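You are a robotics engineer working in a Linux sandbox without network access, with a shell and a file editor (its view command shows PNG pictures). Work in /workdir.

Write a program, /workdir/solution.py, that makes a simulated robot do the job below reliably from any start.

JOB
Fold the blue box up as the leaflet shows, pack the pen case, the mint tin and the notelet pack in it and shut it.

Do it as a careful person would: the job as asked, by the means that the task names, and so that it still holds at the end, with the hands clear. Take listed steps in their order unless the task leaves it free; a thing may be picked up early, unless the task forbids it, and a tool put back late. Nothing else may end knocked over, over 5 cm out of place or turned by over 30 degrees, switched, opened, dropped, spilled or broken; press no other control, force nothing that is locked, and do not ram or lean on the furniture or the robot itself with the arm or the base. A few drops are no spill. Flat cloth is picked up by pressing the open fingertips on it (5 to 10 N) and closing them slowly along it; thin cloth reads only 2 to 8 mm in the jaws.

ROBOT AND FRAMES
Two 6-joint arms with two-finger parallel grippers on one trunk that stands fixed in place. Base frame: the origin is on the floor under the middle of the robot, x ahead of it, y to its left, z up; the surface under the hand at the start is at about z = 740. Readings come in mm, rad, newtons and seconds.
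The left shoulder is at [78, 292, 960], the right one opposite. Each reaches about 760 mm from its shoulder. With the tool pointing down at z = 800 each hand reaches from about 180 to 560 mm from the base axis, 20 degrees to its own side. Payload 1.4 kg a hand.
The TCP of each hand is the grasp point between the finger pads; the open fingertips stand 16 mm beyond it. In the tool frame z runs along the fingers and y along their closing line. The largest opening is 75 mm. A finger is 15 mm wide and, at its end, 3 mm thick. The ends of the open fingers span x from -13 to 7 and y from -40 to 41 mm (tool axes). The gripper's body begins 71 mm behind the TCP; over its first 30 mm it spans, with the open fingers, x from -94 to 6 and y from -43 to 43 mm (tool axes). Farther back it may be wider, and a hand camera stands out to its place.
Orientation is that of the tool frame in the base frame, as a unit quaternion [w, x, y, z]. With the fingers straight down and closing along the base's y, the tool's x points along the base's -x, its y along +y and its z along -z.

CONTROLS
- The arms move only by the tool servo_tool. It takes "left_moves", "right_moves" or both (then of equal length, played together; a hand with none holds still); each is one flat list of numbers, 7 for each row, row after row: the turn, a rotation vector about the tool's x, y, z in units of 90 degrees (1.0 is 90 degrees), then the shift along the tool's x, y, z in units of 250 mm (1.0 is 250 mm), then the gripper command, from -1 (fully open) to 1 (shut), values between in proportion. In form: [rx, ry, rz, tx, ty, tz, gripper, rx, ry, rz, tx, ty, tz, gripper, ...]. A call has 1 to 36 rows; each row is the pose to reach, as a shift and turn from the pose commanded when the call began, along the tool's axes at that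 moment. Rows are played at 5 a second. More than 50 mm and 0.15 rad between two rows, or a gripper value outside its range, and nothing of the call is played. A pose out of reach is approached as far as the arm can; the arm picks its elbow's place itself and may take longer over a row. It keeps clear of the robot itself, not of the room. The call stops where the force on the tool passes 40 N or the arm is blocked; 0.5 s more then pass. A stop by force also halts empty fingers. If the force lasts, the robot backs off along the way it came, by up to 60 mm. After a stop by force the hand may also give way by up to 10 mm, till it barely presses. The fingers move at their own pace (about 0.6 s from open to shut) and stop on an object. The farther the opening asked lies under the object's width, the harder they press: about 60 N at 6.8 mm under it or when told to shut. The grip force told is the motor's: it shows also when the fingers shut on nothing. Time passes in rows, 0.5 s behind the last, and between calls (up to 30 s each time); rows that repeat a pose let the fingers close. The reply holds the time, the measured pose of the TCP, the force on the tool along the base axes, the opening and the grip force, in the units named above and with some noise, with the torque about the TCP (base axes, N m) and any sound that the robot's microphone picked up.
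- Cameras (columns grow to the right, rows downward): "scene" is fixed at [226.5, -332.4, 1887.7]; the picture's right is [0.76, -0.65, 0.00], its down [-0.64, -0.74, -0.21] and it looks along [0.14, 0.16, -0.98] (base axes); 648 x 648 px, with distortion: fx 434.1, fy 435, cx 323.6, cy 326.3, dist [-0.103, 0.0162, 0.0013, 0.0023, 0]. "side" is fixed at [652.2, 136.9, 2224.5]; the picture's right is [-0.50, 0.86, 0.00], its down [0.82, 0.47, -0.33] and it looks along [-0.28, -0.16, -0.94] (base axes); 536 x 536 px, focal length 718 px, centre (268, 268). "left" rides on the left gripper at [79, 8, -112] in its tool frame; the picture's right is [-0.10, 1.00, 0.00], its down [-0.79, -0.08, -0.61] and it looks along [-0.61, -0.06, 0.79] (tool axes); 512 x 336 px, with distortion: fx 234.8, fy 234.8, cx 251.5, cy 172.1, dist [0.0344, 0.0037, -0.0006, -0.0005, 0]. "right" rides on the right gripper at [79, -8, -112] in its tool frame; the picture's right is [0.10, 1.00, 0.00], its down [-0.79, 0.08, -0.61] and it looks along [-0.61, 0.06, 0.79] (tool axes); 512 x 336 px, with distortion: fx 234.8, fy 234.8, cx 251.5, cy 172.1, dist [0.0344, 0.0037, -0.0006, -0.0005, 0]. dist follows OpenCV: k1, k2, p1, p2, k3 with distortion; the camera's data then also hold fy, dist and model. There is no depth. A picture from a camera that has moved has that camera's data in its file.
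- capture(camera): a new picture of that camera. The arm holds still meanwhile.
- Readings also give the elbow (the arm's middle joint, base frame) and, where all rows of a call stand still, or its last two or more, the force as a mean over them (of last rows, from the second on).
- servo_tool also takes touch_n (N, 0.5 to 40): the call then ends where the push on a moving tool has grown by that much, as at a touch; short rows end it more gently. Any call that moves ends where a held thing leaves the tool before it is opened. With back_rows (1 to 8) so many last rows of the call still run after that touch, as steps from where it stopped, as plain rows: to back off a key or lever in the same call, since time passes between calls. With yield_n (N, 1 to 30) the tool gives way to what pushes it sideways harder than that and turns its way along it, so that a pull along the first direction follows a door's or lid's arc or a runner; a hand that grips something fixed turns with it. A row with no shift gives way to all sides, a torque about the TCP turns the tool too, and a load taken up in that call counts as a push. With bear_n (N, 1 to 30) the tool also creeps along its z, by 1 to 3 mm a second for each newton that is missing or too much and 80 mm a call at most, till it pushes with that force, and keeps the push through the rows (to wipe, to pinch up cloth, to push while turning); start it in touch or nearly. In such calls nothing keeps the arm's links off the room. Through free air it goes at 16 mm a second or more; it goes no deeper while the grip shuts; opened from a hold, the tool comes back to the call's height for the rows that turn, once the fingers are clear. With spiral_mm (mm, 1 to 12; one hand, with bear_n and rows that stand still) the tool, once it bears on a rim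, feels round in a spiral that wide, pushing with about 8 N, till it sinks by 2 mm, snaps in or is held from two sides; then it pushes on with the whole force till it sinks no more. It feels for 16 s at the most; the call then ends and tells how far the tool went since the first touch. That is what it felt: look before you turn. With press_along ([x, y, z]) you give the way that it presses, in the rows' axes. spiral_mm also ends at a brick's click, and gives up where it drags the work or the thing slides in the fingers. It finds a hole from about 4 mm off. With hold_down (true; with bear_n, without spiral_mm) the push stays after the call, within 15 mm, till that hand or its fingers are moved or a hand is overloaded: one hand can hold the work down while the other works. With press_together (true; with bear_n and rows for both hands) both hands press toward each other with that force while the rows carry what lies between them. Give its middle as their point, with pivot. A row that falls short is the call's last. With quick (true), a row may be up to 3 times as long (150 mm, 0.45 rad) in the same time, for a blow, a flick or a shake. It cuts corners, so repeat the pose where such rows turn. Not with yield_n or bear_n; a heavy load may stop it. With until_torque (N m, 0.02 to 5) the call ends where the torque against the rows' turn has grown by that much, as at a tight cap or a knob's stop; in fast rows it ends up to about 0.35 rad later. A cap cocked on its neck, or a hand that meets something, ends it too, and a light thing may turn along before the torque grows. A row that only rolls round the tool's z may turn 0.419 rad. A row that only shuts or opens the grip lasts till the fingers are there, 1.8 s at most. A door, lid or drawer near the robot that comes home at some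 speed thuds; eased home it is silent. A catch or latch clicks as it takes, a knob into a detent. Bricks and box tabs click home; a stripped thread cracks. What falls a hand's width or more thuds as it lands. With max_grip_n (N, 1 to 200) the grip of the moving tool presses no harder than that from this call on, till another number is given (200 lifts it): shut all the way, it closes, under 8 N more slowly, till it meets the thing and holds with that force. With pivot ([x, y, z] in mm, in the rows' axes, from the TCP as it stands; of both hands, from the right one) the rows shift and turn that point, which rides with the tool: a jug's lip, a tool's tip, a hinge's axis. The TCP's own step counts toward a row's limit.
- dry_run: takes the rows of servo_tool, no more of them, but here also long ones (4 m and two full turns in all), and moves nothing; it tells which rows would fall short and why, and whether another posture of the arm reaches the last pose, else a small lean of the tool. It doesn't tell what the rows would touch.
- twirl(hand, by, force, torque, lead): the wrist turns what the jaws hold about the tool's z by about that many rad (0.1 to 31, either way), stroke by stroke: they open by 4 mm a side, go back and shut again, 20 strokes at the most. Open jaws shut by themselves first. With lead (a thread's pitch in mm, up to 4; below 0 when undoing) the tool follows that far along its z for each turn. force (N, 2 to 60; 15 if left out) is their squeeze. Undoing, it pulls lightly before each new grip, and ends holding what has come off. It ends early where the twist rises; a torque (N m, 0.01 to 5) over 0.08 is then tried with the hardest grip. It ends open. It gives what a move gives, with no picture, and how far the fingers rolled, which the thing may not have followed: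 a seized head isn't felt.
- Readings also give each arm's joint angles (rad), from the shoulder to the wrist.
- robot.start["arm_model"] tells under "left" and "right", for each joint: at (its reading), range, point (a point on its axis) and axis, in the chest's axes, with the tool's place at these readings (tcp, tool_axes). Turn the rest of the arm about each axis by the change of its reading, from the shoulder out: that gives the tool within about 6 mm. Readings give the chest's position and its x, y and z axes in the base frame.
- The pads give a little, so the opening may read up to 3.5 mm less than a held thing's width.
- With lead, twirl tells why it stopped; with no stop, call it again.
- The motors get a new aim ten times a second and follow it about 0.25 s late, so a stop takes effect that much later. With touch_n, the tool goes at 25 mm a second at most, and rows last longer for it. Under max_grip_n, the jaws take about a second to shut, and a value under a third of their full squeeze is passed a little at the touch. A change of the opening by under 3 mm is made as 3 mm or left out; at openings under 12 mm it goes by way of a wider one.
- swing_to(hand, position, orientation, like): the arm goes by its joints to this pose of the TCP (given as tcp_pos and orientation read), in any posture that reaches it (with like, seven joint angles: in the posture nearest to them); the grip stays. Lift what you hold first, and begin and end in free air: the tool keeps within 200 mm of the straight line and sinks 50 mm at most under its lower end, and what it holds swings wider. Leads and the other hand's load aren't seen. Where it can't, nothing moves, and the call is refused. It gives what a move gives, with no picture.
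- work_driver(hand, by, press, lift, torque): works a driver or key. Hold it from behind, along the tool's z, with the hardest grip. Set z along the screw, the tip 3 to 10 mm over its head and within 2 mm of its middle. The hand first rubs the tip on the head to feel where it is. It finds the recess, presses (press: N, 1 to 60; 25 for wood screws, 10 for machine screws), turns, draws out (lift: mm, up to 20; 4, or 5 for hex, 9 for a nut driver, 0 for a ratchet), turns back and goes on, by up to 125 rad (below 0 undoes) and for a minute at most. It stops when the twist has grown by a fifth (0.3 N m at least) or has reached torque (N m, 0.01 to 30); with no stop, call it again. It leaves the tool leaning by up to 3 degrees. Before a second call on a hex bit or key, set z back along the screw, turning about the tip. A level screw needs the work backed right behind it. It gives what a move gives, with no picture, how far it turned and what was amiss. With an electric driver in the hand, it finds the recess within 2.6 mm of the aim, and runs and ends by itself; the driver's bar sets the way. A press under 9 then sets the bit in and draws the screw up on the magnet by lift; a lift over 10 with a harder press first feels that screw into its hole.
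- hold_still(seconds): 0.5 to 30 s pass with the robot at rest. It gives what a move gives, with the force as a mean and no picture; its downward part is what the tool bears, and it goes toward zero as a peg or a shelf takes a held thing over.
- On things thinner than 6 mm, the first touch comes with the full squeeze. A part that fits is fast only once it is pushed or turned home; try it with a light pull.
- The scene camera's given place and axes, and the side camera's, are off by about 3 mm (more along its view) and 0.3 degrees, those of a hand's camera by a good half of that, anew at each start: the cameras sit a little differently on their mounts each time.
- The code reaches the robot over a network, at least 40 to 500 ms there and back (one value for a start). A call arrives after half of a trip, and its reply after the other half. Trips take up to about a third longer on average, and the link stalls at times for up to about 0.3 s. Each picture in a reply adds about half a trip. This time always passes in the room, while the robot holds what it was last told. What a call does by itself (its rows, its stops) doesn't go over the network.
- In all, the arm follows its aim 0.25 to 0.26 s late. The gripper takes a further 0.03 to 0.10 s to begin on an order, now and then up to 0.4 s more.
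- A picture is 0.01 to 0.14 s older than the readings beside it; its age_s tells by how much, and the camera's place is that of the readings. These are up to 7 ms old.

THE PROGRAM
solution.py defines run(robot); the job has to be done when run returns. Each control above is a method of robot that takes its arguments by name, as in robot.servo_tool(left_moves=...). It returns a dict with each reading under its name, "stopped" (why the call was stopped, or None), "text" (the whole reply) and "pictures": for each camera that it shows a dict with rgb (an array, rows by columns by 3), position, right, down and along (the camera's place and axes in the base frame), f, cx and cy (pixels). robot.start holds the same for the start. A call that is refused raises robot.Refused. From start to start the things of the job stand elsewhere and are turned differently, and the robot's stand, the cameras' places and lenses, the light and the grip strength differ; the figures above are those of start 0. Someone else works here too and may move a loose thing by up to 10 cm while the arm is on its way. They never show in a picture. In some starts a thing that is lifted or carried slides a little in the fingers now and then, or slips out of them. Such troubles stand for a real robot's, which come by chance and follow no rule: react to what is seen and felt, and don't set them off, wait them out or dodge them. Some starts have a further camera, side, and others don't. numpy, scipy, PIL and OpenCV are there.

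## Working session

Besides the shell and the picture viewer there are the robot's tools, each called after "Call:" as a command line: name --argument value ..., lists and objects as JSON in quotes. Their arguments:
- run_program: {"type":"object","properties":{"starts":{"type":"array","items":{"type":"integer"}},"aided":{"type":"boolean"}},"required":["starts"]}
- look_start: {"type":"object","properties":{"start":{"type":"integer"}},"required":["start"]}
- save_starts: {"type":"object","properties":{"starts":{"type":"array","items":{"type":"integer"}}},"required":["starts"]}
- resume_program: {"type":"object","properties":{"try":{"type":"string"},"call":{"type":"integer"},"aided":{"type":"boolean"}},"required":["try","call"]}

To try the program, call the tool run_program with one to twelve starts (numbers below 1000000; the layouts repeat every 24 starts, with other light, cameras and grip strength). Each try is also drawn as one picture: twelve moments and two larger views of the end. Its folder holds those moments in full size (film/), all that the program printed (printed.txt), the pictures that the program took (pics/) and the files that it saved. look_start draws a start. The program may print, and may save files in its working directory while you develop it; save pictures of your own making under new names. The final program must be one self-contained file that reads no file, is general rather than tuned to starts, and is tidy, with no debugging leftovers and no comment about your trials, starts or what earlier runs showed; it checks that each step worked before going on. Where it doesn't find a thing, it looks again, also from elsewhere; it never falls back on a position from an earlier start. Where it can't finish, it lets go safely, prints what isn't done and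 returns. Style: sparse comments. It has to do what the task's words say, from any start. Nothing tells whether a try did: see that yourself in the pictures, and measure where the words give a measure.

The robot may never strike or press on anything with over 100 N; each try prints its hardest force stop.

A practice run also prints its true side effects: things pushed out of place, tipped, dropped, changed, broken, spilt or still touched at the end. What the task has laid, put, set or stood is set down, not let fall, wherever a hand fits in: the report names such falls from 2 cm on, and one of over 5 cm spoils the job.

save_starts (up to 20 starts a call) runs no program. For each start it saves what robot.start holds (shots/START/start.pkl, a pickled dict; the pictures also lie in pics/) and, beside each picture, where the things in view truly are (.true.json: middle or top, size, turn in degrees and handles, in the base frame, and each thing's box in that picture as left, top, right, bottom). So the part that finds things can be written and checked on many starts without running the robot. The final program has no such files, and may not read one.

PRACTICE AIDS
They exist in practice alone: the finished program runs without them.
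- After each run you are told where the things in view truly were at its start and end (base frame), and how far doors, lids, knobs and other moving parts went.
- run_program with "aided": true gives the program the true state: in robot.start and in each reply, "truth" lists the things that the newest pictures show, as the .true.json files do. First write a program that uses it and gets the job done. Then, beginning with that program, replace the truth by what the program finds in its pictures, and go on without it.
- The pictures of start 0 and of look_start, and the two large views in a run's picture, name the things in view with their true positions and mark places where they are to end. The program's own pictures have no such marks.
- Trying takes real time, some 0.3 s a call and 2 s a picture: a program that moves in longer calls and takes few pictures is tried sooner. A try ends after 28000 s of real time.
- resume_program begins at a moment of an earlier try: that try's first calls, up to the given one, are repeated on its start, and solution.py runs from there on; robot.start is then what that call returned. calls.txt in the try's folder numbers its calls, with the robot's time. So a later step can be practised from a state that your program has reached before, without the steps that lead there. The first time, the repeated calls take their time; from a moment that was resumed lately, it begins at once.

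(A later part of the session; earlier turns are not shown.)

```bash
cd /workdir && cat p4.py
```

```text
# ---------------------------------------------------------------- finding and holding

PLACE = np.array([20, 20, 5])
STANCES = (250, 330), (330, 150), (400, 400)


def apart(place, other):
    return norm((place - other) * [1, 1, 3], axis=-1)


class Bench(Arms):
    def __init__(self, robot):
        super().__init__(robot)
        self.state.update(mirror=1, place=np.array([400.0, 0, 180]))
        self.leaflet, self.leaflet_width = Frame(X * 700, np.eye(3)), 600
        self.items, self.ends, self.laden = {}, (-490, 490), None

    @property
    def box(self):
        return box_frame(self.state)

    def at(self, place):
        return standing(*place, self.state['mirror'])

    def room(self, points, radius=0):
        """How far points keep from the leaflet, which leans back, and from the ends of the table."""
        x, y, z = np.moveaxis(self.leaflet.local(points), -1, 0)
        gap = np.maximum(0.87 * -x + 0.45 * z, abs(y) - self.leaflet_width)
        return (np.min([gap, points[..., 1] - self.ends[0], self.ends[1] - points[..., 1]], 0) - radius).min(-1)

    def ease(self, hand, *aims):
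        def own_side(aim):
            return (aim.bulk()[..., 1] * SIGN[hand]).min(-1) + 220
        return np.min([(aim.ease(hand), self.room(aim.bulk(), BULK[:, 3] + WRIST_MOTOR) / 2, own_side(aim) / 2) for aim in aims], (0, 1))

    def choose(self, ways, aims, least=-2):
        """The first of (hand, pose) whose aims are well within reach, else the least cramped."""
        ease = [min(self.ease(hand, *aims(pose)), 10) for hand, pose in ways]
        if max(ease, default=-9) < least:
            raise Failed('no hand reaches it')
        return ways[np.argmax(ease)]

    def obstacles(self):
        tops = [item.point(balls_of(name)[:, :3] + [0, y, ITEM_HEIGHT]) for name, item in self.items.items() for y in (-20, 20)]
        leaflet = [(0.5 * up, y, 0.87 * up) for up in range(0, 301, 30) for y in np.linspace(-1, 1, 16) * self.leaflet_width]
        return np.concatenate([along_edges(corners(self.box, self.state))[::3], self.leaflet.point(leaflet), *tops])

    def travel(self, hand, aim, balls=BULK, **options):
        self.go(hand, *self.route(hand, aim, self.obstacles(), balls), **options)
        self.anchor(hand)

    def park(self, *hands, stance=STANCES[0]):
        aims = {hand: Aim(np.array([*stance, 950]) * [1, SIGN[hand], 1], tool(-X), 75) for hand in hands}
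        paths = {hand: self.route(hand, aim, self.obstacles()) for hand, aim in aims.items()
                 if norm(aim.point - self.aim[hand].point) > 1}
        if paths:
            self.move(paths)

    def let_go(self, hand, opening=24, away=70):
        aim = self.aim[hand].but(force=ZERO)
        wide = aim.but(width=min(self.width(hand) + opening, 75))
        self.go(hand, aim, wide, rest=2 * (opening > 0))
        self.go(hand, wide.but(-away * unit(aim.R @ [0.1, 0, 1] - 0.3 * Z)), step=25)

    def withdraw(self):
        hand, self.laden = self.laden, None
        if hand and self.width(hand) > 15:
            with suppress(Failed):
                self.go(hand, self.aim[hand].but((TABLE + 5 - self.aim[hand].point[2]) * Z), step=5, touch_n=10)
        for hand in SIGN:
            with suppress(Failed):
                self.let_go(hand)
        for hand in SIGN:
            with suppress(Failed):
                self.park(hand)

    def agreement(self, state, views, offs):
        """How much blue outline lies on the model's, against what lies outside it and in front of the leaflet."""
        explained = stray = 0
        for view, off in zip(views, offs):
            eye, R = view.frame(state)
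            rays = view.rays @ R.T
            spots = eye + rays * (eye[2] - TABLE) / (-rays[:, 2:]).clip(0.01)
            explained += sum(abs(off) < 4)
            stray += sum((off >= 4) & (self.room(spots[:, None]) > 0))
        return explained / (explained + stray + 8)

    def believe(self, views, spread, **guess):
        state = {**self.state, **guess}
        state = fit(state, [view for view in views if view.camera == 'scene'], {'place': PLACE}, (20, 15, 10, 7, 5, 3, 2))[0]
        state, offs = fit(state, views, spread)
        agrees = self.agreement(state, views, offs) > 0.65
        if agrees:
            self.state.update(state)
        return agrees

    def spread(self, loose=()):
        return {'place': PLACE, **{name: 15 if name in loose else 1.5 for name in PANELS if name in self.state}}

    def look(self, hand, loose=()):
        if not self.believe([self.view(hand), self.view('scene')], self.spread(loose)):
            raise Failed('the box does not look as it should')

    def confirm(self, hand, name):
        meant = self.state[name]
        self.look(hand, [key for key, (parent, *_) in PANELS.items() if name in (key, parent)])
        if self.state[name] < meant - 25:
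            raise Failed('it springs back')
        self.state[name] = meant

    def find_box(self):
        views = []
        for stance in STANCES[1], STANCES[0], STANCES[2]:
            self.park(*SIGN, stance=stance)
            views.append(self.view('scene'))
            if views[1:]:
                place = search_box(self.state, views)
                if ('mount', 'scene') not in self.state:
                    self.leaflet, self.leaflet_width = find_leaflet({**self.state, 'place': place}, views)
                if self.believe(views, self.spread(), place=place):
                    return views
        raise Failed('the box is not to be seen')

    def locate(self, name):
        found = []
        for stance in STANCES:
            self.park(*SIGN, stance=stance)
            for camera in sorted(self.robot.start['pictures'], key=lambda camera: camera in SIGN):
                found.append(find_item(self.state, self.view(camera), name))
                if found[-1][1] < 14:
                    return found[-1][0]
        item, error = min(found, key=lambda find: find[1])
        if error > 45:
            raise Failed(f'the {name} is not to be seen')
        return item

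    def approach(self, hand, hover, loose=()):
        """Go to hover(box), and look from there till the box is where it was thought to be."""
        for _ in range(3):
            self.travel(hand, hover(self.box))
            self.look(hand, loose)
            if norm(hover(self.box).point - self.aim[hand].point) < 20:
                return self.go(hand, hover(self.box))
        raise Failed('the box keeps moving')

    def check_grip(self, hand, thickness):
        if not thickness - 2.2 - thickness / 12 < self.width(hand) < thickness + 4:
            raise Failed('the fingers do not hold it')

    def straddle(self, hand, pose, away, force, opening=56, loose=()):
        self.approach(hand, lambda box: pose(box, away=away).but(width=opening), loose)
        self.go(hand, pose(self.box, away=8).but(width=opening), step=22, max_grip_n=force)
        self.settle(hand)
        self.go(hand, pose(self.box).but(width=opening))

    def pinch(self, hand, aim, thickness=CARD):
        self.go(hand, aim, step=10, rest=3)
        if self.width(hand) > thickness + 0.5:
            self.wait(1)
        self.check_grip(hand, thickness)

    def hold_down(self, hand, v, force):
        def pose(box, height, push=0):
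            return tip(box, complex(v, CARD + height), -20 * np.sign(v), push=-1j * push)
        if not self.aim[hand].force.any():
            self.approach(hand, partial(pose, height=75))
            self.go(hand, pose(self.box, 8), step=28)
            self.go(hand, pose(self.box, -2), pose(self.box, 0, force), step=6)

    def hold_tray(self):
        if not self.aim[self.front].force.any():
            self.straddle(self.front, on_front, 60, 200, opening=36)
            self.pinch(self.front, on_front(self.box), 9)
        self.go(self.front, on_front(self.box).but(force=-6 * Z))

    def release(self, hand):
        if self.aim[hand].force.any():
            self.let_go(hand, opening=24 * (self.width(hand) > 1.5))

    def drag(self, hand, pose, goal):
        self.go(hand, *[pose(self.at(place)) for place in np.linspace(self.state['place'], goal, 4)],
                step=18, swing=4, carrying=True)
        self.state['place'] = goal

    def grasp_ease(self, hand, grasp, item):
        return np.maximum(*[self.ease(hand, on_item(*grasp, flip, item), on_item(*grasp, flip, item, 70)) for flip in (0, 180)])

    def inspect(self, hand, name, over):
        """Look for the item from a little beside `over`, so that all of it is in the picture."""
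        self.travel(hand, over.but(over.R[:, 0] * [20, 20, 0], width=75).within_reach(hand))
        item, error = find_item(self.state, self.view(hand), name)
        if error > 45:
            raise Failed(f'the {name} has gone')
        return item, error

    def pick(self, name, goal=None):
        """Take the item in a way that also suits its goal; returns the hand and its tilt and lean."""
        width = ITEMS[name][0][1]
        item = self.items.pop(name, None) or self.locate(name)
        for _ in range(4):
            hands = sorted(SIGN, key=lambda hand: -SIGN[hand] * item.origin[1])
            ways = [(hand, partial(on_item, *grasp, flip + skew))
                    for skew, grasp, hand, flip in product((0,) if goal else (0, 25, -25), GRASPS, hands, (0, 180))
                    if goal is None or self.grasp_ease(hand, grasp, goal) > 6]
            hand, pose = self.choose(ways, lambda pose: [pose(item), pose(item, 70)])
            self.park(OTHER[hand])
            before, item = item, self.inspect(hand, name, pose(item, 70))[0]
            if norm(item.origin - before.origin) < 15 and abs(item.R[:, 0] @ before.R[:, 0]) > 0.95:
                break
        else:
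            raise Failed(f'the {name} keeps moving')
        item = item.hinged(ZERO, Z, 180 * (item.R[:, 0] @ before.R[:, 0] < 0))
        self.go(hand, *[pose(item, away).but(width=width + 25) for away in (60, 24)], step=22, max_grip_n=35)
        self.settle(hand)
        self.go(hand, pose(item).but(width=width + 25), step=12)
        if self.lag(hand)[2] > 6:
            raise Failed(f'the fingers do not get round the {name}')
        self.pinch(hand, pose(item), width)
        self.laden = hand
        self.go(hand, pose(item, 20), step=12, carrying=True)
        return hand, pose.args[:2]

    def put(self, name, hand, grasp, spot, away):
        """Set the item down at spot(box), coming down from so far above."""
        width = ITEMS[name][0][1]
        pose = self.choose([(hand, partial(on_item, *grasp, flip)) for flip in (0, 180)],
                           lambda pose: [pose(spot(self.box)), pose(spot(self.box), away)])[1]
        self.travel(hand, pose(spot(self.box), away), np.r_[BULK, balls_of(name)], step=28, carrying=True)
        self.check_grip(hand, width)
        view = self.view(hand)
        self.believe([view, self.view('scene')], self.spread())
        held, error = find_item(self.state, view, name, away)
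        slid = (held.origin - self.pose(hand).point(TIP)) * [1, 1, 0] if error < 10 else ZERO
        self.go(hand, *[pose(spot(self.box), height).but(-slid) for height in (away, min(away, 24))], step=18, carrying=True)
        self.settle(hand)
        self.go(hand, pose(spot(self.box), -1).but(-slid), step=8, carrying=True)
        self.go(hand, self.aim[hand].but(width=width + 12), rest=2)
        self.laden = None
        self.go(hand, self.aim[hand].but(70 * Z), step=20)
        item, error = self.inspect(hand, name, pose(spot(self.box), 80))
        if norm((item.origin - spot(self.box).origin)[:2]) > 14 + error / 2:
            raise Failed(f'the {name} does not lie where it should')
        self.items[name] = spot(self.box)
```

```bash
cd /workdir && cat p5.py
```

```text
# ---------------------------------------------------------------- the job

# How far inside the crease the hind finger presses, the opening, the push and the grip.
FLAT_STROKE, RAISED_STROKE = (19, 75, 24, 14), (6, 66, 18, 24)


class Job(Bench):
    def __init__(self, robot):
        super().__init__(robot)
        self.open_sides = [1, -1]

    def survey(self):
        views = self.find_box()
        x, y, yaw = self.state['place']
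        if not 90 < yaw % 360 < 270:
            self.state.update(mirror=-self.state['mirror'], place=np.array([x, -y, (180 - yaw) % 360]))
        self.front, self.back = ('left', 'right')[::self.state['mirror']]
        self.edge = find_table_edge(self.state, views[1])
        self.calibrate(views[1])

    def lookouts(self, hand, count):
        """Unlike postures from which the hand's camera sees the blank's outline."""
        aims = []
        for side, lean, tilt, u, v, distance in product(range(0, 360, 45), (-25, 10), (-25, 0, 25), (-70, 70),
                                                        (-140, 0, 140, 280), (130, 200)):
            R = turn(Z, side) @ turn(X, tilt) @ tool(X, lean)
            sight = R @ [-0.5, 0, 0.87]
            if sight[2] * distance < -95:
                aims.append(self.box.aim([u, v, 0] - distance * sight, R, 75, TIP))
        batch = Aim(*stacked(aim[:2] for aim in aims), 75)
        good = np.flatnonzero((self.ease(hand, batch) > 16) & (batch.bulk()[..., 0] > 150).all(1)
                              & (batch.bulk()[..., 1] * SIGN[hand] > -150).all(1))
        q, chosen = batch.joints(hand)[good] * [3, 3, 2, 1, 1, 0.7], [0]
        for _ in range(count):
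            chosen.append(norm(q[:, None] - q[chosen[1:] or chosen], axis=2).min(1).argmax())
        return [aims[good[k]] for k in sorted(chosen[1:], key=lambda k: q[k, 5])]

    def calibrate(self, overview):
        """Learn the errors of the joints' readings and of the cameras' mounts from views of the flat blank."""
        views, spread = [overview], {'place': PLACE, ('mount', 'scene'): np.array([3, 3, 6, 0.3, 0.3, 0.3])}
        for hand in SIGN:
            spread['arm', hand] = np.array([0.5, 0.4, 0.5, 3, 1.5, 3, 14, 5, 2])
            spread['mount', hand] = np.array([1.3, 1.3, 1, 0.2, 0.2, 0.2])
            for aim in self.lookouts(hand, 7):
                with suppress(Failed):
                    self.travel(hand, aim)
                views.append(self.view(hand))
            self.park(hand)
        before, after = [fit(self.state, [view], {'place': PLACE})[0]['place'] for view in (overview, self.view('scene'))]
        if apart(before, after) > 4 or not self.believe(views, spread):
            raise Failed('the blank has moved')

    def side_fold(self, s):
        return Fold(('side', s), [(hand, partial(on_side, partial(side_crease, s, camera, v), lean))
                                  for lean in (15, 25, 33, 40) for v in (0, -45, 45) for hand in SIGN for camera in (1, -1)],
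                    start=90, end=148, away=70, grip=200)

    def ear_fold(self, s, e):
        return Fold(('ear', s, e), [(self.back if e > 0 else self.front, partial(on_ear, s, e, flip, lean))
                                    for lean in (12, 0, -15, 30) for flip in (1, -1)], start=30, end=150, away=60, grip=30)

    def wing_fold(self, s, angles):
        return Fold(('wing', s), [(self.back, partial(on_wing, s, lean, angles)) for lean in (-18, -5, -30)],
                    start=25, end=153, away=92, grip=30)

    def flap_fold(self, angles):
        return Fold('flap', [(self.back, partial(on_flap, x, lean, angles)) for lean in (15, 30) for x in (10, 40)],
                    start=10, end=135, away=55, grip=30)

    def site(self, favourite, folds, angles):
        """A place for the box near the favourite one, on the table and with all these folds in reach."""
        shifts = np.array(list(product(range(-60, 61, 10), range(-40, 41, 10), range(-12, 13, 4))))
        boxes = stacked(map(self.at, favourite + shifts))
        outline = np.stack([boxes.point(p) for p in corners(HOME, angles)], 1)
        ease = [np.max([self.ease(hand, *stages(fold, boxes, pose)) for hand, pose in fold.ways], 0) for fold in folds]
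        ease += [self.room(outline) / 2, (boxes.origin[:, 0] - self.edge - 75) / 2]
        return favourite + shifts[np.argmax(np.min(ease, 0).clip(max=8) - apart(shifts, 0) / 30)]

    def plan(self):
        tray = {**SHUT, 'back': 42, 'lid': 5, 'flap': 0, ('wing', 1): 0, ('wing', -1): 0}
        self.work = self.site([390, 10, 180], [self.side_fold(s) for s in (1, -1)]
                              + [self.ear_fold(s, e) for s in (1, -1) for e in (1, -1)], {})
        self.turned = self.site([440, 110, 150], [self.wing_fold(s, tray) for s in (1, -1)], tray)
        self.packing = self.site([390, 110, 180], [self.flap_fold(tray)], tray)
        sweeps = (self.state['place'], {}), (self.work + [0, 45, 0], {}), (self.turned, SHUT), (self.packing, SHUT)
        used = np.any([drawn(to_cells(along_edges(corners(self.at(place), angles))), MAP.shape[:2])
                       for end, angles in sweeps for place in np.linspace(self.work, end, 8)], 0)
        self.free = cv2.distanceTransform(np.uint8(~used), cv2.DIST_L2, 5) * CELL
        self.items = {name: self.locate(name) for name in ITEMS}
        table = [*self.ends, *[item.origin[1] + rim for item in self.items.values() for rim in (-125, 125)]]
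        self.ends = min(table), max(table)

    def make_room(self, name):
        """Set the item aside if it lies where the box or the hands will go."""
        def gaps(item):
            centres, radius = np.array([item.point(ball[:3]) for ball in balls_of(name)]), balls_of(name)[0, 3]
            others = [other.point(balls_of(key)[:, :3]) for key, other in self.items.items() if key != name]
            return [gap.min(0) - radius for gap in (sample(self.free, to_cells(centres)), centres[..., 0] - self.edge,
                                                    cKDTree(np.concatenate(others)).query(centres)[0] - 30,
                                                    self.room(centres[..., None, :]))]

        item = self.items[name] = self.items.get(name) or self.locate(name)
        hand = 'left' if item.origin[1] > 0 else 'right'
        if gaps(item)[0] > 15 and self.grasp_ease(hand, (0, 15), item) > 8:
            return
        spots = stacked(standing(x, y, yaw, 1) for x in range(220, 620, 20) for yaw in range(0, 180, 30)
                        for y in SIGN[hand] * np.arange(100, 461, 20))
        hand, grasp = self.pick(name)
        ease = [3 * self.grasp_ease(hand, way, spots) for way in (grasp, (0, 15))]
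        k = np.argmax(np.min(gaps(spots) + ease, 0).clip(max=36) - norm(spots.origin - item.origin, axis=1) / 40)
        self.put(name, hand, grasp, lambda box: Frame(spots.origin[k], spots.R[k]), 20)

    def hook(self, hand, crease, inset, opening, press, grip, seconds):
        """Press one finger on the card, catch its edge with the other, and rock the hand to lift that edge.

        Returns the opening at which the jaws held the card. Once it is pinched, they keep it.
        """
        def rock(tilt, width, push=0, height=0):
            return tip(crease(self.box), complex(inset, 2 + height), -tilt, width, HIND_FINGER, (0.2 - 1j) * push)

        self.go(hand, rock(-4, opening, height=11), step=25, max_grip_n=grip)
        self.settle(hand)
        try:
            self.go(hand, rock(-4, opening), rock(-4, opening, press), step=6)
            self.go(hand, rock(-4, WALL + inset, press).but(width=0), rest=2)
            self.go(hand, rock(7, self.width(hand) - 2, press).but(width=0), swing=4)
            self.go(hand, rock(33, self.width(hand) - 8, 0.8 * press).but(width=0), swing=4, max_grip_n=23)
            self.wait(seconds)
            held = self.width(hand)
            if not 0.8 < held < 8:
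                self.go(hand, rock(33, held, 10).but(width=0), rock(30, 75, 10), rock(28, 75, height=3), rock(10, 75, height=30))
            return held
        except Failed:
            self.go(hand, self.aim[hand].but(40 * Z, force=ZERO), step=15)
            self.let_go(hand, 75, 0)
            return 0

    def hover(self, crease, box):
        return tip(crease(box), 19 + 70j, 0, 75, HIND_FINGER)

    def draw_nearer(self):
        hand = 'left' if self.box.point(60 * Y)[1] > 0 else 'right'
        self.park(*SIGN)
        self.hold_down(hand, 60, 14)
        self.go(hand, self.aim[hand].but((self.at(self.work).origin - self.box.origin).clip(-90, 90)), step=10)
        self.release(hand)

    def lift_side(self):
        ways = [(hand, partial(side_crease, s, camera, v)) for s in self.open_sides for v in (0, -30, 30, -60, 60, -75, 75)
                for hand in SIGN for camera in (1, -1)]
        try:
            hand, crease = self.choose(ways, lambda crease: [self.hover(crease, self.box)] + [
                tip(crease(self.box), 19, tilt, 65, HIND_FINGER) for tilt in (5, -38)], least=4)
        except Failed:
            self.draw_nearer()
            raise
        name = 'side', crease.args[0]
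        self.state.setdefault(name, 0)
        self.park(OTHER[hand])
        for _ in range(8):
            self.approach(hand, partial(self.hover, crease), [name])
            held = self.hook(hand, crease, *(FLAT_STROKE if self.state[name] < 12 else RAISED_STROKE), seconds=3)
            if 0.8 < held < 8:
                break
            self.state[name] = min(self.state[name] + (15 if held > 8 else 5), 40)
        else:
            raise Failed('its edge does not come up')
        self.state[name] = 68
        self.go(hand, on_side(crease, 15, self.box, 122, -9))
        self.wait(4)
        self.check_grip(hand, CARD)
        self.go(hand, on_side(crease, 15, self.box, 92, -9))
        self.let_go(hand, opening=44, away=80)
        self.confirm(hand, name)
        return name[1]

    def bring_blank(self):
        ways = [way for s in (1, -1) if self.state.get(('side', s), 0) > 50 for way in self.side_fold(s).ways]
        for _ in range(4):
            start = self.state['place']
            if apart(self.work, start) < 14:
                return
            for share in 1, 0.7, 0.4:
                places = np.linspace(start, start + share * (self.work - start), 3)
                with suppress(Failed):
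                    hand, pose = self.choose(ways, lambda pose: [pose(self.at(p), away=a) for p in places for a in (0, 70)])
                    break
            else:
                break
            self.park(OTHER[hand])
            self.straddle(hand, pose, 70, 200, loose=[('side', 1), ('side', -1)])
            self.pinch(hand, pose(self.box))
            self.drag(hand, pose, places[-1])
            self.let_go(hand, opening=44)
            self.look(hand)
        raise Failed('it does not get there')

    def crease(self, fold, loose=()):
        """Pinch a panel and hold it folded so far that it springs back to about a right angle."""
        def around(box, away=0):
            return pose(box, start, away).but(point=pose(box, angle, away).point)

        hand, pose = self.choose(fold.ways, partial(stages, fold, self.box))
        if not self.aim[OTHER[hand]].force.any():
            self.park(OTHER[hand])
        angle = self.state.setdefault(fold.panel, 0)
        start, rest = max(fold.start, angle), 0.68 * fold.end - 14.5
        self.straddle(hand, around, fold.away, fold.grip, loose=loose)
        self.pinch(hand, pose(self.box, start))
        self.go(hand, *[pose(self.box, angle) for angle in np.linspace(start, fold.end, 7)], step=20, swing=7)
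        self.wait(8)
        self.check_grip(hand, CARD)
        self.state[fold.panel] = rest
        self.go(hand, *[pose(self.box, angle) for angle in np.linspace(fold.end, rest, 4)],
                pose(self.box, rest).but(width=26), step=20, rest=2)
        self.go(hand, pose(self.box, rest, fold.away).but(width=26), step=25)
        self.confirm(hand, fold.panel)

    def fold_side(self):
        lifted = [s for s in self.open_sides if self.state.get(('side', s), 0) > 50]
        if len(self.open_sides) == 1:
            self.bring_blank()
        s = lifted[0] if lifted else self.lift_side()
        self.bring_blank()
        self.state.update({('ear', s, e): -6 for e in (1, -1)})
        self.crease(self.side_fold(s), [('side', s)])
        self.open_sides.remove(s)

    def fold_ear(self, s, e):
        hand = self.back if e > 0 else self.front
        self.release(hand)
        if not self.aim[OTHER[hand]].force.any():
            self.park(hand)
        self.hold_down(OTHER[hand], -e * 120, 15)
        self.crease(self.ear_fold(s, e))

    def lift_front(self):
        self.release(self.back)
        self.park(self.back)
        self.state.setdefault('inner', 0)
        for _ in range(5):
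            self.approach(self.front, partial(self.hover, top_crease), ['inner'])
            if self.state['inner'] > 7:
                return
            self.hook(self.front, top_crease, *FLAT_STROKE, seconds=4)
            self.state['inner'] = 8
        raise Failed('its edge does not come up')

    def push_front(self, angle, place, tilt, width, force=0):
        return tip(self.box, FRONT - (place + 1.5j) * arc(-angle), tilt, width, FORE_FINGER, 1j * force * arc(-angle))

    def raise_front(self):
        """Scoop the wall up, and break the crease of its top while the jaws keep the next crease straight."""
        def scoop(box, place):
            return tip(box, place, 50, 40, FORE_FINGER)

        def clamp(angle, tilt, push=0):
            return tip(self.box, FRONT - (WALL - 2) * arc(-angle) + 3j * (angle < 50), tilt, push=push)

        hand = self.front
        self.travel(hand, scoop(self.box, -208 + 60j))
        self.hold_down(self.back, 55, 22)
        self.approach(hand, partial(scoop, place=-208 + 60j))
        self.go(hand, scoop(self.box, -208 + 12j), step=20)
        self.settle(hand)
        self.go(hand, scoop(self.box, -205 + 4.5j), scoop(self.box, -182 + 4.5j), *[self.push_front(*row) for row in (
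            (15, 66, 50, 40, 2), (38, 64, 50, 40, 3), (65, 62, 25, 40, 3), (88, 56, 2, 40, 3))], step=8)
        self.state.update(front=45)
        self.go(hand, self.push_front(88, 46, 2, 24, 2), step=8, max_grip_n=45)
        self.go(hand, clamp(87, 2).but(width=12), clamp(87, 2), rest=2)
        self.check_grip(hand, CARD)
        self.go(hand, clamp(70, 10, -2j), clamp(55, 15, -4j), clamp(40, 8, -1 - 8j), clamp(25, 0, -2 - 10j),
                clamp(20, -25, -2 - 10j), step=8, swing=4)
        self.wait(6)
        self.check_grip(hand, CARD)
        self.go(hand, clamp(36, 2), clamp(36, 2).but(width=40), step=10, rest=2)
        self.state.update(front=31, top=52, inner=12)
        self.go(hand, clamp(36, 2).but(80 * Z, width=40), step=25)

    def roll_front(self):
        """Push the wall up against the ears, roll its inner part down over them, and stroke its tabs into their slots."""
        def roll(height, tilt, width, push, y=-93):
            return tip(self.box, complex(y, height), tilt, width, FORE_FINGER, push)

        hand = self.front
        self.hold_down(self.back, 55, 22)
        self.approach(hand, lambda box: tip(box, -185 + 70j, 50, 44, FORE_FINGER))
        self.go(hand, roll(22, 56, 44, 0, -176), step=20, max_grip_n=200)
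        self.settle(hand)
        self.go(hand, roll(19, 56, 44, 0, -157), roll(28, 56, 44, 2, -129), roll(28, 56, 44, 5 - 2j), step=10)
        self.go(hand, *[roll(*row) for row in (
            (32, 40, 38, 5 - 5j), (34, 22, 35, 4 - 8j), (33, 0, 30, 4 - 8j), (24, 0, 30, 4 - 8j), (16, 0, 28, 3 - 8j),
            (8, 0, 28, 2 - 8j))], step=5, swing=5, rest=1)
        for away, grip in (-13, 10), (-9, 10), (-9, 8), (-12, 13):
            self.go(hand, on_front(self.box, away), rest=4, max_grip_n=200)
            self.go(hand, on_front(self.box, -17).but(force=-12 * Z), step=2, rest=2, max_grip_n=grip)
            self.go(hand, on_front(self.box, -13).but(width=24), on_front(self.box, -4).but(width=24), rest=1)
            if self.clicks:
                break
        self.go(hand, on_front(self.box, 70).but(width=30), step=20)
        if not self.clicks:
            raise Failed('the tabs do not click')
        self.state.update(front=90, top=80, inner=100)

    def lock_front(self):
        def press(camera, box, height, force=0):
            return box.aim([0, -88 - 0.15 * force * camera, height], tool(camera * Y), 0, TIP, -force * Z)

        self.release(self.back)
        self.park(self.back)
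        hand, pose = self.choose([(self.front, partial(press, camera)) for camera in (-1, 1)], lambda pose: [pose(self.box, 51)])
        self.approach(hand, partial(pose, height=90))
        self.go(hand, pose(self.box, 58), step=15)
        self.settle(hand)
        self.go(hand, pose(self.box, 53), pose(self.box, 51, 8), pose(self.box, 51, 16), pose(self.box, 51, 24), step=4)
        if abs(self.lag(hand)[2] + 4) > 7:
            raise Failed('the wall does not stand')
        self.release(hand)
        self.state.update(top=88, inner=92)

    def raise_back(self):
        """Tip the tray to get a finger under the lid, and hold the back wall up with it."""
        hand = self.back
        self.hold_tray()
        self.drag(self.front, on_front, self.packing)
        self.look(self.front)
        box = self.box
        self.travel(hand, tip(box, 405 + 150j, -50, 75, HIND_FINGER))
        self.go(self.front, on_front(box.hinged(-93 * Y, X, 15)), swing=3, carrying=True)
        self.go(hand, tip(box, 405 + 66j, -50, 75, HIND_FINGER), under_lid(box, 18, 0, 170, -50, 75), step=25)
        self.go(self.front, on_front(box).but(force=-4 * Z), swing=3)
        self.go(hand, *[under_lid(box, back, lid, 165, tilt, 75) for back, lid, tilt in (
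            (35, 5, -50), (60, 10, -45), (80, 10, -40), (90, 24, -28))], step=25)
        self.wait(8)
        self.state.update(back=42, lid=5)
        self.go(hand, *[under_lid(box, back, 0, place, -42, 75) for back, place in (
            (92, 165), (70, 165), (48, 165), (34, 170), (34, 245))], step=25)
        self.travel(hand, tip(box, 340 + 210j, -25, 50))
        self.look(hand, ['back', 'lid'])
        if self.state['back'] < 25:
            raise Failed('the lid stays flat')

    def bring_tray(self, goal):
        self.hold_tray()
        if apart(goal, self.state['place']) > 14:
            self.drag(self.front, on_front, goal)
            self.hold_tray()

    def fold_wing(self, s):
        self.bring_tray(self.turned)
        self.crease(self.wing_fold(s, self.state), ['back'])

    def fold_flap(self):
        self.travel(self.back, tip(self.at(self.packing), 340 + 210j, -25, 50))
        self.bring_tray(self.packing)
        self.crease(self.flap_fold(self.state), ['back'])
        self.park(self.back)
        self.release(self.front)

    def pack(self, name):
        def slot(box):
            u, v, yaw = SLOTS[name]
            return box.child([u, 3 + v * self.state['mirror'], CARD], turn(Z, yaw) * [1, self.state['mirror'], 1])

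        self.put(name, *self.pick(name, slot(self.box)), slot, 68)

    def shut(self):
        """Tip the lid over; with a finger behind the box, bend the flap in and lower the lid."""
        def stop(place, tilt, width):
            return tip(self.box, place, tilt, width, FORE_FINGER, 1)

        def behind(place, force=0):
            return tip(self.box, place, -45, push=-force, x=-20)

        front, back = self.front, self.back
        self.travel(back, tip(self.box, 340 + 210j, -25))
        self.hold_tray()
        self.look(back, ['back'])
        self.go(back, *[under_lid(self.box, *row) for row in (
            (30, 7, 225, -35), (10, 4, 205, -45), (12, 4, 165, -58), (38, 7, 157, -58), (60, 10, 150, -55),
            (80, 12, 140, -50, 0, 1), (90, 15, 130, -45, 0, 2), (90, 32, 120, -45, 0, 2))], step=22)
        self.go(front, stop(-93 + 22j, 0, 18), stop(-93 + 22j, 0, 18), stop(-93 + 40j, 10, 20), stop(-93 + 42j, 50, 20), step=10)
        self.go(back, under_lid(self.box, 90, 45, 116, -40, 0, 2), under_lid(self.box, 90, 60, 113, -40, 0, 2), step=12)
        self.state.update(back=90, lid=59)
        if self.lag(back)[2] > 9:
            raise Failed('a wing catches on a side')
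        self.go(front, stop(-135 + 50j, 50, 30), stop(-150 + 120j, 40, 70), step=18)
        self.look(front, ['lid'])
        self.go(front, astride(self.box, 52, 50, 25, 36), astride(self.box, 66, 60, 25, 32, -2j), step=15)
        self.go(back, under_lid(self.box, 90, 45, 110, -40), behind(125 + 110j), behind(115 + 30j), behind(96 + 30j, 1), step=20)
        self.move({front: [astride(self.box, 68, 108, 25, 27, 4)], back: [behind(95 + 30j, 3)]}, step=5, swing=4, rest=2)
        self.go(front, astride(self.box, 82, 105, 25, 27, 4 - 3j), step=5)
        self.move({front: [astride(self.box, 83, 60, 25, 10, -4j)], back: [behind(95 + 30j, 1)]}, step=5, swing=4)
        self.go(front, astride(self.box, 90, 0, 15, -10, -12j), step=5)
        self.wait(8)
        self.state.update(SHUT)
        self.release(front)
        self.go(back, behind(130 + 80j))
        self.look(front, ['lid'])
        if self.state['lid'] < 85:
            raise Failed('the lid stands open')

    def steps(self):
        return [('find the box', self.survey), ('find the things', self.plan),
                *[(f'set the {name} aside', partial(self.make_room, name)) for name in ITEMS],
                ('fold a side up', self.fold_side), ('fold the other side up', self.fold_side),
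                *[('fold an ear in', partial(self.fold_ear, s, e)) for e in (1, -1) for s in (1, -1)],
                ('lift the front wall', self.lift_front), ('fold the front wall up', self.raise_front),
                ('fold the inner wall down', self.roll_front), ('lock the front wall', self.lock_front),
                ('fold the back wall up', self.raise_back),
                *[('fold a wing in', partial(self.fold_wing, s)) for s in (1, -1)], ('fold the flap in', self.fold_flap),
                *[(f'pack the {name}', partial(self.pack, name)) for name in ITEMS], ('shut the lid', self.shut)]

    def attempt(self, step):
        for _ in range(3):
            try:
                return step()
            except Failed:
                self.withdraw()
                self.find_box()
        step()


def run(robot):
    job = Job(robot)
    steps = job.steps()
    for k, (what, step) in enumerate(steps):
        try:
            job.attempt(step)
        except Failed as trouble:
            job.withdraw()
            print(f'Could not {what}: {trouble}. Not done:', ', '.join(name for name, _ in steps[k:]))
            return
    job.park(*SIGN)
```

```bash
cd /workdir && cat p2.py
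```

```text
# ---------------------------------------------------------------- the box

def across(*half):
    return list(half) + [(-u, v) for u, v in half[::-1]]


def panels():
    """name: (parent, a point of the crease, its axis, convex pieces), on the flat blank.

    x runs along the front wall toward the robot, y from the front wall to the lid.
    """
    table = {
        'base': (None, None, None, [across((96.5, -91.6), (96.5, 91.6))]),
        'front': ('base', (0, -91.6), -X, [across((96.8, -139.6), (96.8, -91.6))]),
        'top': ('front', (0, -139.6), -X, [across((94, -146.5), (94, -139.6))]),
        'inner': ('top', (0, -146.5), -X, [across((90.5, -193.3), (94, -146.5))]),
        'back': ('base', (0, 91.6), X, [across((96.5, 91.6), (96.5, 139.6))]),
        'lid': ('back', (0, 139.6), X, [across((92.1, 139.6), (92.1, 312.7))]),
        'flap': ('lid', (0, 312.7), X, [across((87, 312.7), (75, 352.7))])}
    for s in (1, -1):
        def piece(*corners):
            return [[(s * u, v) for u, v in corners]]
        table['inner'][3].extend(piece((36.5, -193.3), (37.5, -196.5), (69.5, -196.5), (70.5, -193.3)))
        table['side', s] = 'base', (s * 96.5, 0), -s * Y, piece((96.5, -88.3), (144.5, -88.3), (144.5, 88.3), (96.5, 88.3))
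        table['wing', s] = 'lid', (s * 92.1, 0), -s * Y, piece(
            (92.1, 147), (100, 148.5), (108, 154), (117, 164), (125, 177), (132, 190), (132, 291), (92.1, 306))
        for e, end in ((1, 143.7), (-1, 148.3)):
            table['ear', s, e] = ('side', s), (0, e * 88.3), e * X, piece(
                (99.6, e * 88.3), (99.6, e * end), (132.5, e * end), (142.8, e * (end - 19.5)), (142.8, e * 88.3))
    return table


PANELS = panels()
CARD = 3.0


def standing(x, y, yaw, mirror):
    flip = np.array([1, mirror, 1])
    return Frame(np.array([x, y, TABLE]) * flip, flip[:, None] * turn(Z, yaw))


def panel(box, name, angles):
    parent, crease, axis, _ = PANELS[name]
    if parent is None:
        return box
    frame = panel(box, parent, angles)
    return frame.hinged(np.array([*crease, CARD / 2]), axis, angles[name]) if name in angles else frame


def wireframe():
    """Corners of each panel, and samples of its edges as (corner, next corner, share of the way, piece)."""
    corners, samples, first = {}, [], 0
    for name, (*_, pieces) in PANELS.items():
        corners[name] = np.array([(u, v, z) for piece in pieces for z in (0, CARD) for u, v in piece])
        for piece in pieces:
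            n = len(piece)
            for face, k in product((0, n), range(n)):
                count = int(norm(np.subtract(piece[k], piece[k - 1])) / 3) + 1
                samples += [(first + face + k, first + face + (k - 1) % n, t, first) for t in np.linspace(0, 1, count + 1)]
            first += 2 * n
    a, b, share, piece = np.array(samples).T
    return corners, a.astype(int), b.astype(int), share[:, None], [np.flatnonzero(piece == p) for p in set(piece)]


CORNERS, EDGE_FROM, EDGE_TO, EDGE_SHARE, PIECES = wireframe()


def corners(box, angles):
    return np.concatenate([panel(box, name, angles).point(CORNERS[name]) for name in PANELS])


def along_edges(points):
    return points[EDGE_FROM] + (points[EDGE_TO] - points[EDGE_FROM]) * EDGE_SHARE


def drawn(pixels, shape, shown=None):
    mask = np.zeros(shape, np.uint8)
    for piece in PIECES:
        piece = piece if shown is None else piece[shown[piece]]
        if len(piece) > 2:
            cv2.fillConvexPoly(mask, cv2.convexHull(np.int32(pixels[piece] * 16)), 1, shift=4)
    return mask


# ---------------------------------------------------------------- pictures

# Size, hues, and the least saturation without and with glare.
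ITEMS = {'pen case': ((140, 40), (14, 35), (130, 70)),
         'mint tin': ((75, 45), (45, 90), (55, 30)),
         'notelet pack': ((80, 50), (-9, 9), (100, 55))}
ITEM_HEIGHT = 20
CELL = 2.5
MAP = np.stack(np.meshgrid(np.arange(0, 1100, CELL), np.arange(-750, 750, CELL), [TABLE]), -1)[:, :, 0]


def sample(image, pixels):
    return map_coordinates(image, [pixels[..., 1], pixels[..., 0]], order=1, mode='nearest')


def to_cells(points):
    return (points - MAP[0, 0])[..., :2] / CELL


def from_cells(cells):
    return MAP[0, 0] + np.append(cells, 0) * CELL


class View:
    """One picture, with the points where the blue card's outline shows against the table."""

    def __init__(self, camera, picture, joints=None):
        self.camera, self.joints = camera, joints
        self.rgb = cv2.GaussianBlur(np.float32(picture['rgb']), (0, 0), 0.8)
        self.focal = np.array([picture['f'], picture.get('fy', picture['f'])])
        self.centre = np.array([picture['cx'], picture['cy']])
        self.dist = np.array(picture.get('dist', np.zeros(5)), float)
        u, _, vt = np.linalg.svd(np.array([picture[axis] for axis in ('right', 'down', 'along')]).T)
        self.given = Frame(np.array(picture['position'], float), u @ vt)
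        red, green, blue = cv2.split(self.rgb)
        self.blue = (blue - red) / (blue + red + 10)
        self.card = (self.blue > 0.14) & (blue > green)
        self.rays, self.outward = self.outline(red)

    def outline(self, red):
        cut_edge = np.ones((13, 13) if self.camera in SIGN else (5, 5))
        rings = cv2.findContours(cv2.morphologyEx(np.uint8(self.card), cv2.MORPH_CLOSE, cut_edge),
                                 cv2.RETR_EXTERNAL, cv2.CHAIN_APPROX_NONE)[0]
        p = np.concatenate([np.zeros((1, 2))] + [ring[::3, 0] for ring in rings if len(ring) > 30])
        n = unit(np.stack([sample(cv2.Sobel(red, -1, *order), p) for order in ((1, 0), (0, 1))], -1))
        outside, inside = sample(red, p + 4 * n), sample(red, p - 2 * n)
        clear = (outside > 1.9 * inside) & (outside > 50) & (p > 4).all(1) & (p + 5 < red.shape[::-1]).all(1)
        steps = np.arange(-3, 5.1, 0.5)
        rise = np.diff(sample(red, p[:, None] + n[:, None] * steps[:, None])).clip(1e-3) ** 3
        p = p + n * (rise @ (steps[1:] - 0.25) / rise.sum(1))[:, None]
        flat = cv2.undistortPoints(((p - self.centre) / self.focal)[:, None], np.eye(3), self.dist)[:, 0]
        return np.c_[flat, np.ones(len(p))][clear], n[clear]

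    def frame(self, state):
        """Where the camera truly is, after the errors of its mount and of the arm that carries it."""
        error = state.get(('mount', self.camera), np.zeros(6))
        origin, R = self.given.point(error[:3]), self.given.R @ rotation(rad(error[3:]))
        if ('arm', self.camera) in state:
            p0, R0 = forward(self.camera, self.joints)[:2]
            p1, R1 = true_pose(self.camera, self.joints, state['arm', self.camera])
            origin, R = p1 + R1 @ R0.T @ (origin - p0), R1 @ R0.T @ R
        return Frame(origin, R)

    def pixels(self, state, points):
        x, y, z = np.moveaxis(self.frame(state).local(points), -1, 0)
        x, y = x / z.clip(1), y / z.clip(1)
        k1, k2, p1, p2, k3 = self.dist
        r = x * x + y * y
        gain = 1 + r * (k1 + r * (k2 + r * k3)) + 2 * p1 * y + 2 * p2 * x
        pixels = np.stack([x * gain + p2 * r, y * gain + p1 * r], -1) * self.focal + self.centre
        return np.where(r[..., None] < 1.3 * norm(self.centre / self.focal) ** 2, pixels, -9)

    def from_above(self, state, image, height=0):
        return cv2.remap(np.float32(image), np.float32(self.pixels(state, MAP + height * Z)), None, cv2.INTER_LINEAR)

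    def match(self, points):
        """For each outline point the nearest edge of the model's silhouette, and how far outside it lies."""
        places = along_edges(points)
        shown = places[:, 2] > 20
        pixels = places[:, :2] / places[:, 2:].clip(20) * self.focal + self.centre + 60
        size = np.array(self.blue.shape) + 120
        mask = drawn(2 * pixels, 2 * size, shown)
        normal = unit(np.cross(points[EDGE_FROM], points[EDGE_TO])[:, :2])
        side = sample(mask, 2 * pixels - 2 * normal).astype(int) - sample(mask, 2 * pixels + 2 * normal)
        rim = np.flatnonzero(shown & (side != 0) & (pixels > 0).all(1) & (pixels < size[::-1]).all(1))
        if not len(rim):
            return np.zeros(len(self.rays), int), np.full(len(self.rays), 1e3)
        seen = self.rays[:, :2] * self.focal + self.centre + 60
        tree = cKDTree(np.c_[pixels, 12 * normal * side[:, None]][rim])
        nearest = rim[tree.query(np.c_[seen, 12 * self.outward])[1]]
        return nearest, norm(pixels[nearest] - seen, axis=1) * np.where(sample(mask, 2 * seen), -1, 1)

    def misfit(self, points, edges):
        lines = np.cross(points[EDGE_FROM[edges]], points[EDGE_TO[edges]])
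        return (lines * self.rays).sum(1) / norm(lines[:, :2], axis=1).clip(1e-6) * self.focal[0]


def box_frame(state):
    return standing(*state['place'], state['mirror'])


def fit(state, views, spread, scales=(10, 7, 5, 4, 3, 2.5, 2, 2)):
    """Adjust the entries named in `spread` till the model's outline lies on the pictures' outlines.

    Returns the new state, and for each picture the distances of its outline points from the model.
    """
    cuts = np.cumsum([np.size(s) for s in spread.values()])

    def changed(x):
        parts = zip(spread.items(), np.split(x, cuts[:-1]))
        return {**state, **{key: state.get(key, 0) + part.reshape(np.shape(s)) * s for (key, s), part in parts}}

    def seen(x):
        now = changed(x)
        points = corners(box_frame(now), now)
        return [view.frame(now).local(points) for view in views]

    def misfits(x):
        return np.concatenate([view.misfit(points, match[0]) for view, points, match in zip(views, seen(x), matches)])

    x = np.zeros(cuts[-1])
    for scale in scales:
        matches = [view.match(points) for view, points in zip(views, seen(x))]
        weight = np.concatenate([0.2 / scale / (1 + (off / (1.5 * scale)) ** 2) ** 2 for _, off in matches])
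        r = misfits(x)
        J = np.array([misfits(x + step) - r for step in np.eye(len(x)) * 1e-3]) * 1e3
        x -= np.linalg.solve(J * weight @ J.T + np.eye(len(x)), J * weight @ r + x)
    return changed(x), [view.match(points)[1] for view, points in zip(views, seen(x))]


def search_box(state, views):
    """The box's place, looked for all over the table in pictures of one camera."""
    card, bright = np.any([(view.card, view.rgb[..., 0] > 80) for view in views], 0)
    score = views[0].from_above(state, np.where(card, 1, -0.5 * bright))[::2, ::2]
    eye = views[0].frame(state).origin - box_frame(state).origin
    shape, half, best = along_edges(corners(HOME, state)), 78, (-1, None)
    for yaw in range(0, 360, 4):
        points = shape @ standing(0, 0, yaw, state['mirror']).R.T
        points = eye + (points - eye) * eye[2] / (eye[2] - points[:, 2:])
        mask = drawn(points[:, :2] / (2 * CELL) + half, (2 * half + 1,) * 2)
        template = np.float32(2.0 * mask - cv2.dilate(mask, np.ones((7, 7))))
        _, share, _, cell = cv2.minMaxLoc(cv2.filter2D(score, -1, template / mask.sum(), borderType=cv2.BORDER_CONSTANT))
        if share > best[0]:
            x, y, _ = from_cells(2 * np.array(cell))
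            best = share, np.array([x, y * state['mirror'], yaw])
    return best[1]


def find_item(state, view, name, level=0):
    """The frame of the item (x along it) that lies `level` over the table, and by how much its size is off."""
    size, (low, high), saturations = ITEMS[name]
    hue, saturation, value = cv2.split(cv2.cvtColor(np.uint8(view.rgb), cv2.COLOR_RGB2HSV))
    tinted = saturation * (((hue.astype(int) - low) % 180 <= high - low) & (value > 30))
    tinted = cv2.morphologyEx(tinted, cv2.MORPH_OPEN, np.ones((3, 3)))
    layers = [np.float32(view.pixels(state, MAP + (level + height) * Z)) for height in (8, ITEM_HEIGHT)]
    best = None, np.inf
    for doubt, least in enumerate(saturations):
        footprint = np.all([cv2.remap(np.float32(tinted > least), layer, None, cv2.INTER_LINEAR) > 0.5 for layer in layers], 0)
        for ring in cv2.findContours(cv2.morphologyEx(np.uint8(footprint), cv2.MORPH_CLOSE, np.ones((7, 7))),
                                     cv2.RETR_EXTERNAL, cv2.CHAIN_APPROX_NONE)[0]:
            centre, sides, angle = cv2.minAreaRect(ring)
            error = abs(np.sort(sides)[::-1] * CELL + 1 - size).max() * (1 + doubt)
            if cv2.contourArea(ring) * CELL ** 2 > 400 and error < best[1]:
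                best = Frame(from_cells(centre), turn(Z, angle + 90 * (sides[0] < sides[1]))), error
    return best


def find_leaflet(state, views):
    """The middle of the leaflet's foot (x pointing behind it) and its half width, by its blue drawings."""
    blank = along_edges(corners(box_frame(state), state))
    ink = np.any([(view.blue > np.median(view.blue[view.rgb[..., 0] > 80]) + 0.11)
                  & (view.rgb[..., 2] > 0.9 * view.rgb[..., 1]) for view in views], 0)
    ink = np.uint8(views[0].from_above(state, ink) > 0.5)
    ink &= 1 - cv2.dilate(drawn(to_cells(blank), ink.shape), np.ones((9, 9)))
    points = MAP[(cv2.morphologyEx(ink, cv2.MORPH_OPEN, np.ones((5, 5))) > 0) & (MAP[..., 0] > blank[:, 0].mean() + 100)]
    if len(points) < 300:
        return Frame(X * (blank[:, 0].max() + 50), np.eye(3)), 600
    R = max((turn(Z, a) for a in range(-35, 36)), key=lambda R: (np.bincount(np.int32(points @ R[:, 0] / 8 + 99)) ** 2).sum())
    low, high = np.percentile(points @ R, [0.3, 99.7], axis=0)
    return Frame(R @ [low[0] - 15, (low[1] + high[1]) / 2, TABLE], R), (high[1] - low[1]) / 2 + 25


def find_table_edge(state, view):
    """The x of the table's near edge, or of whatever hides it."""
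    grey = np.log(view.from_above(state, view.rgb[..., 0]) + 10)[abs(MAP[:, 0, 1]) < 450]
    x, step = MAP[0, 2:-2, 0], grey[:, 4:] - grey[:, :-4]
    middle = corners(box_frame(state), state)[:, 0].mean()
    sharp = ((step > 0.1) & (grey[:, :-4] > 2.4)).mean(0) > 0.33
    return x[sharp & (x < middle - 50)].max(initial=100) - CELL
```

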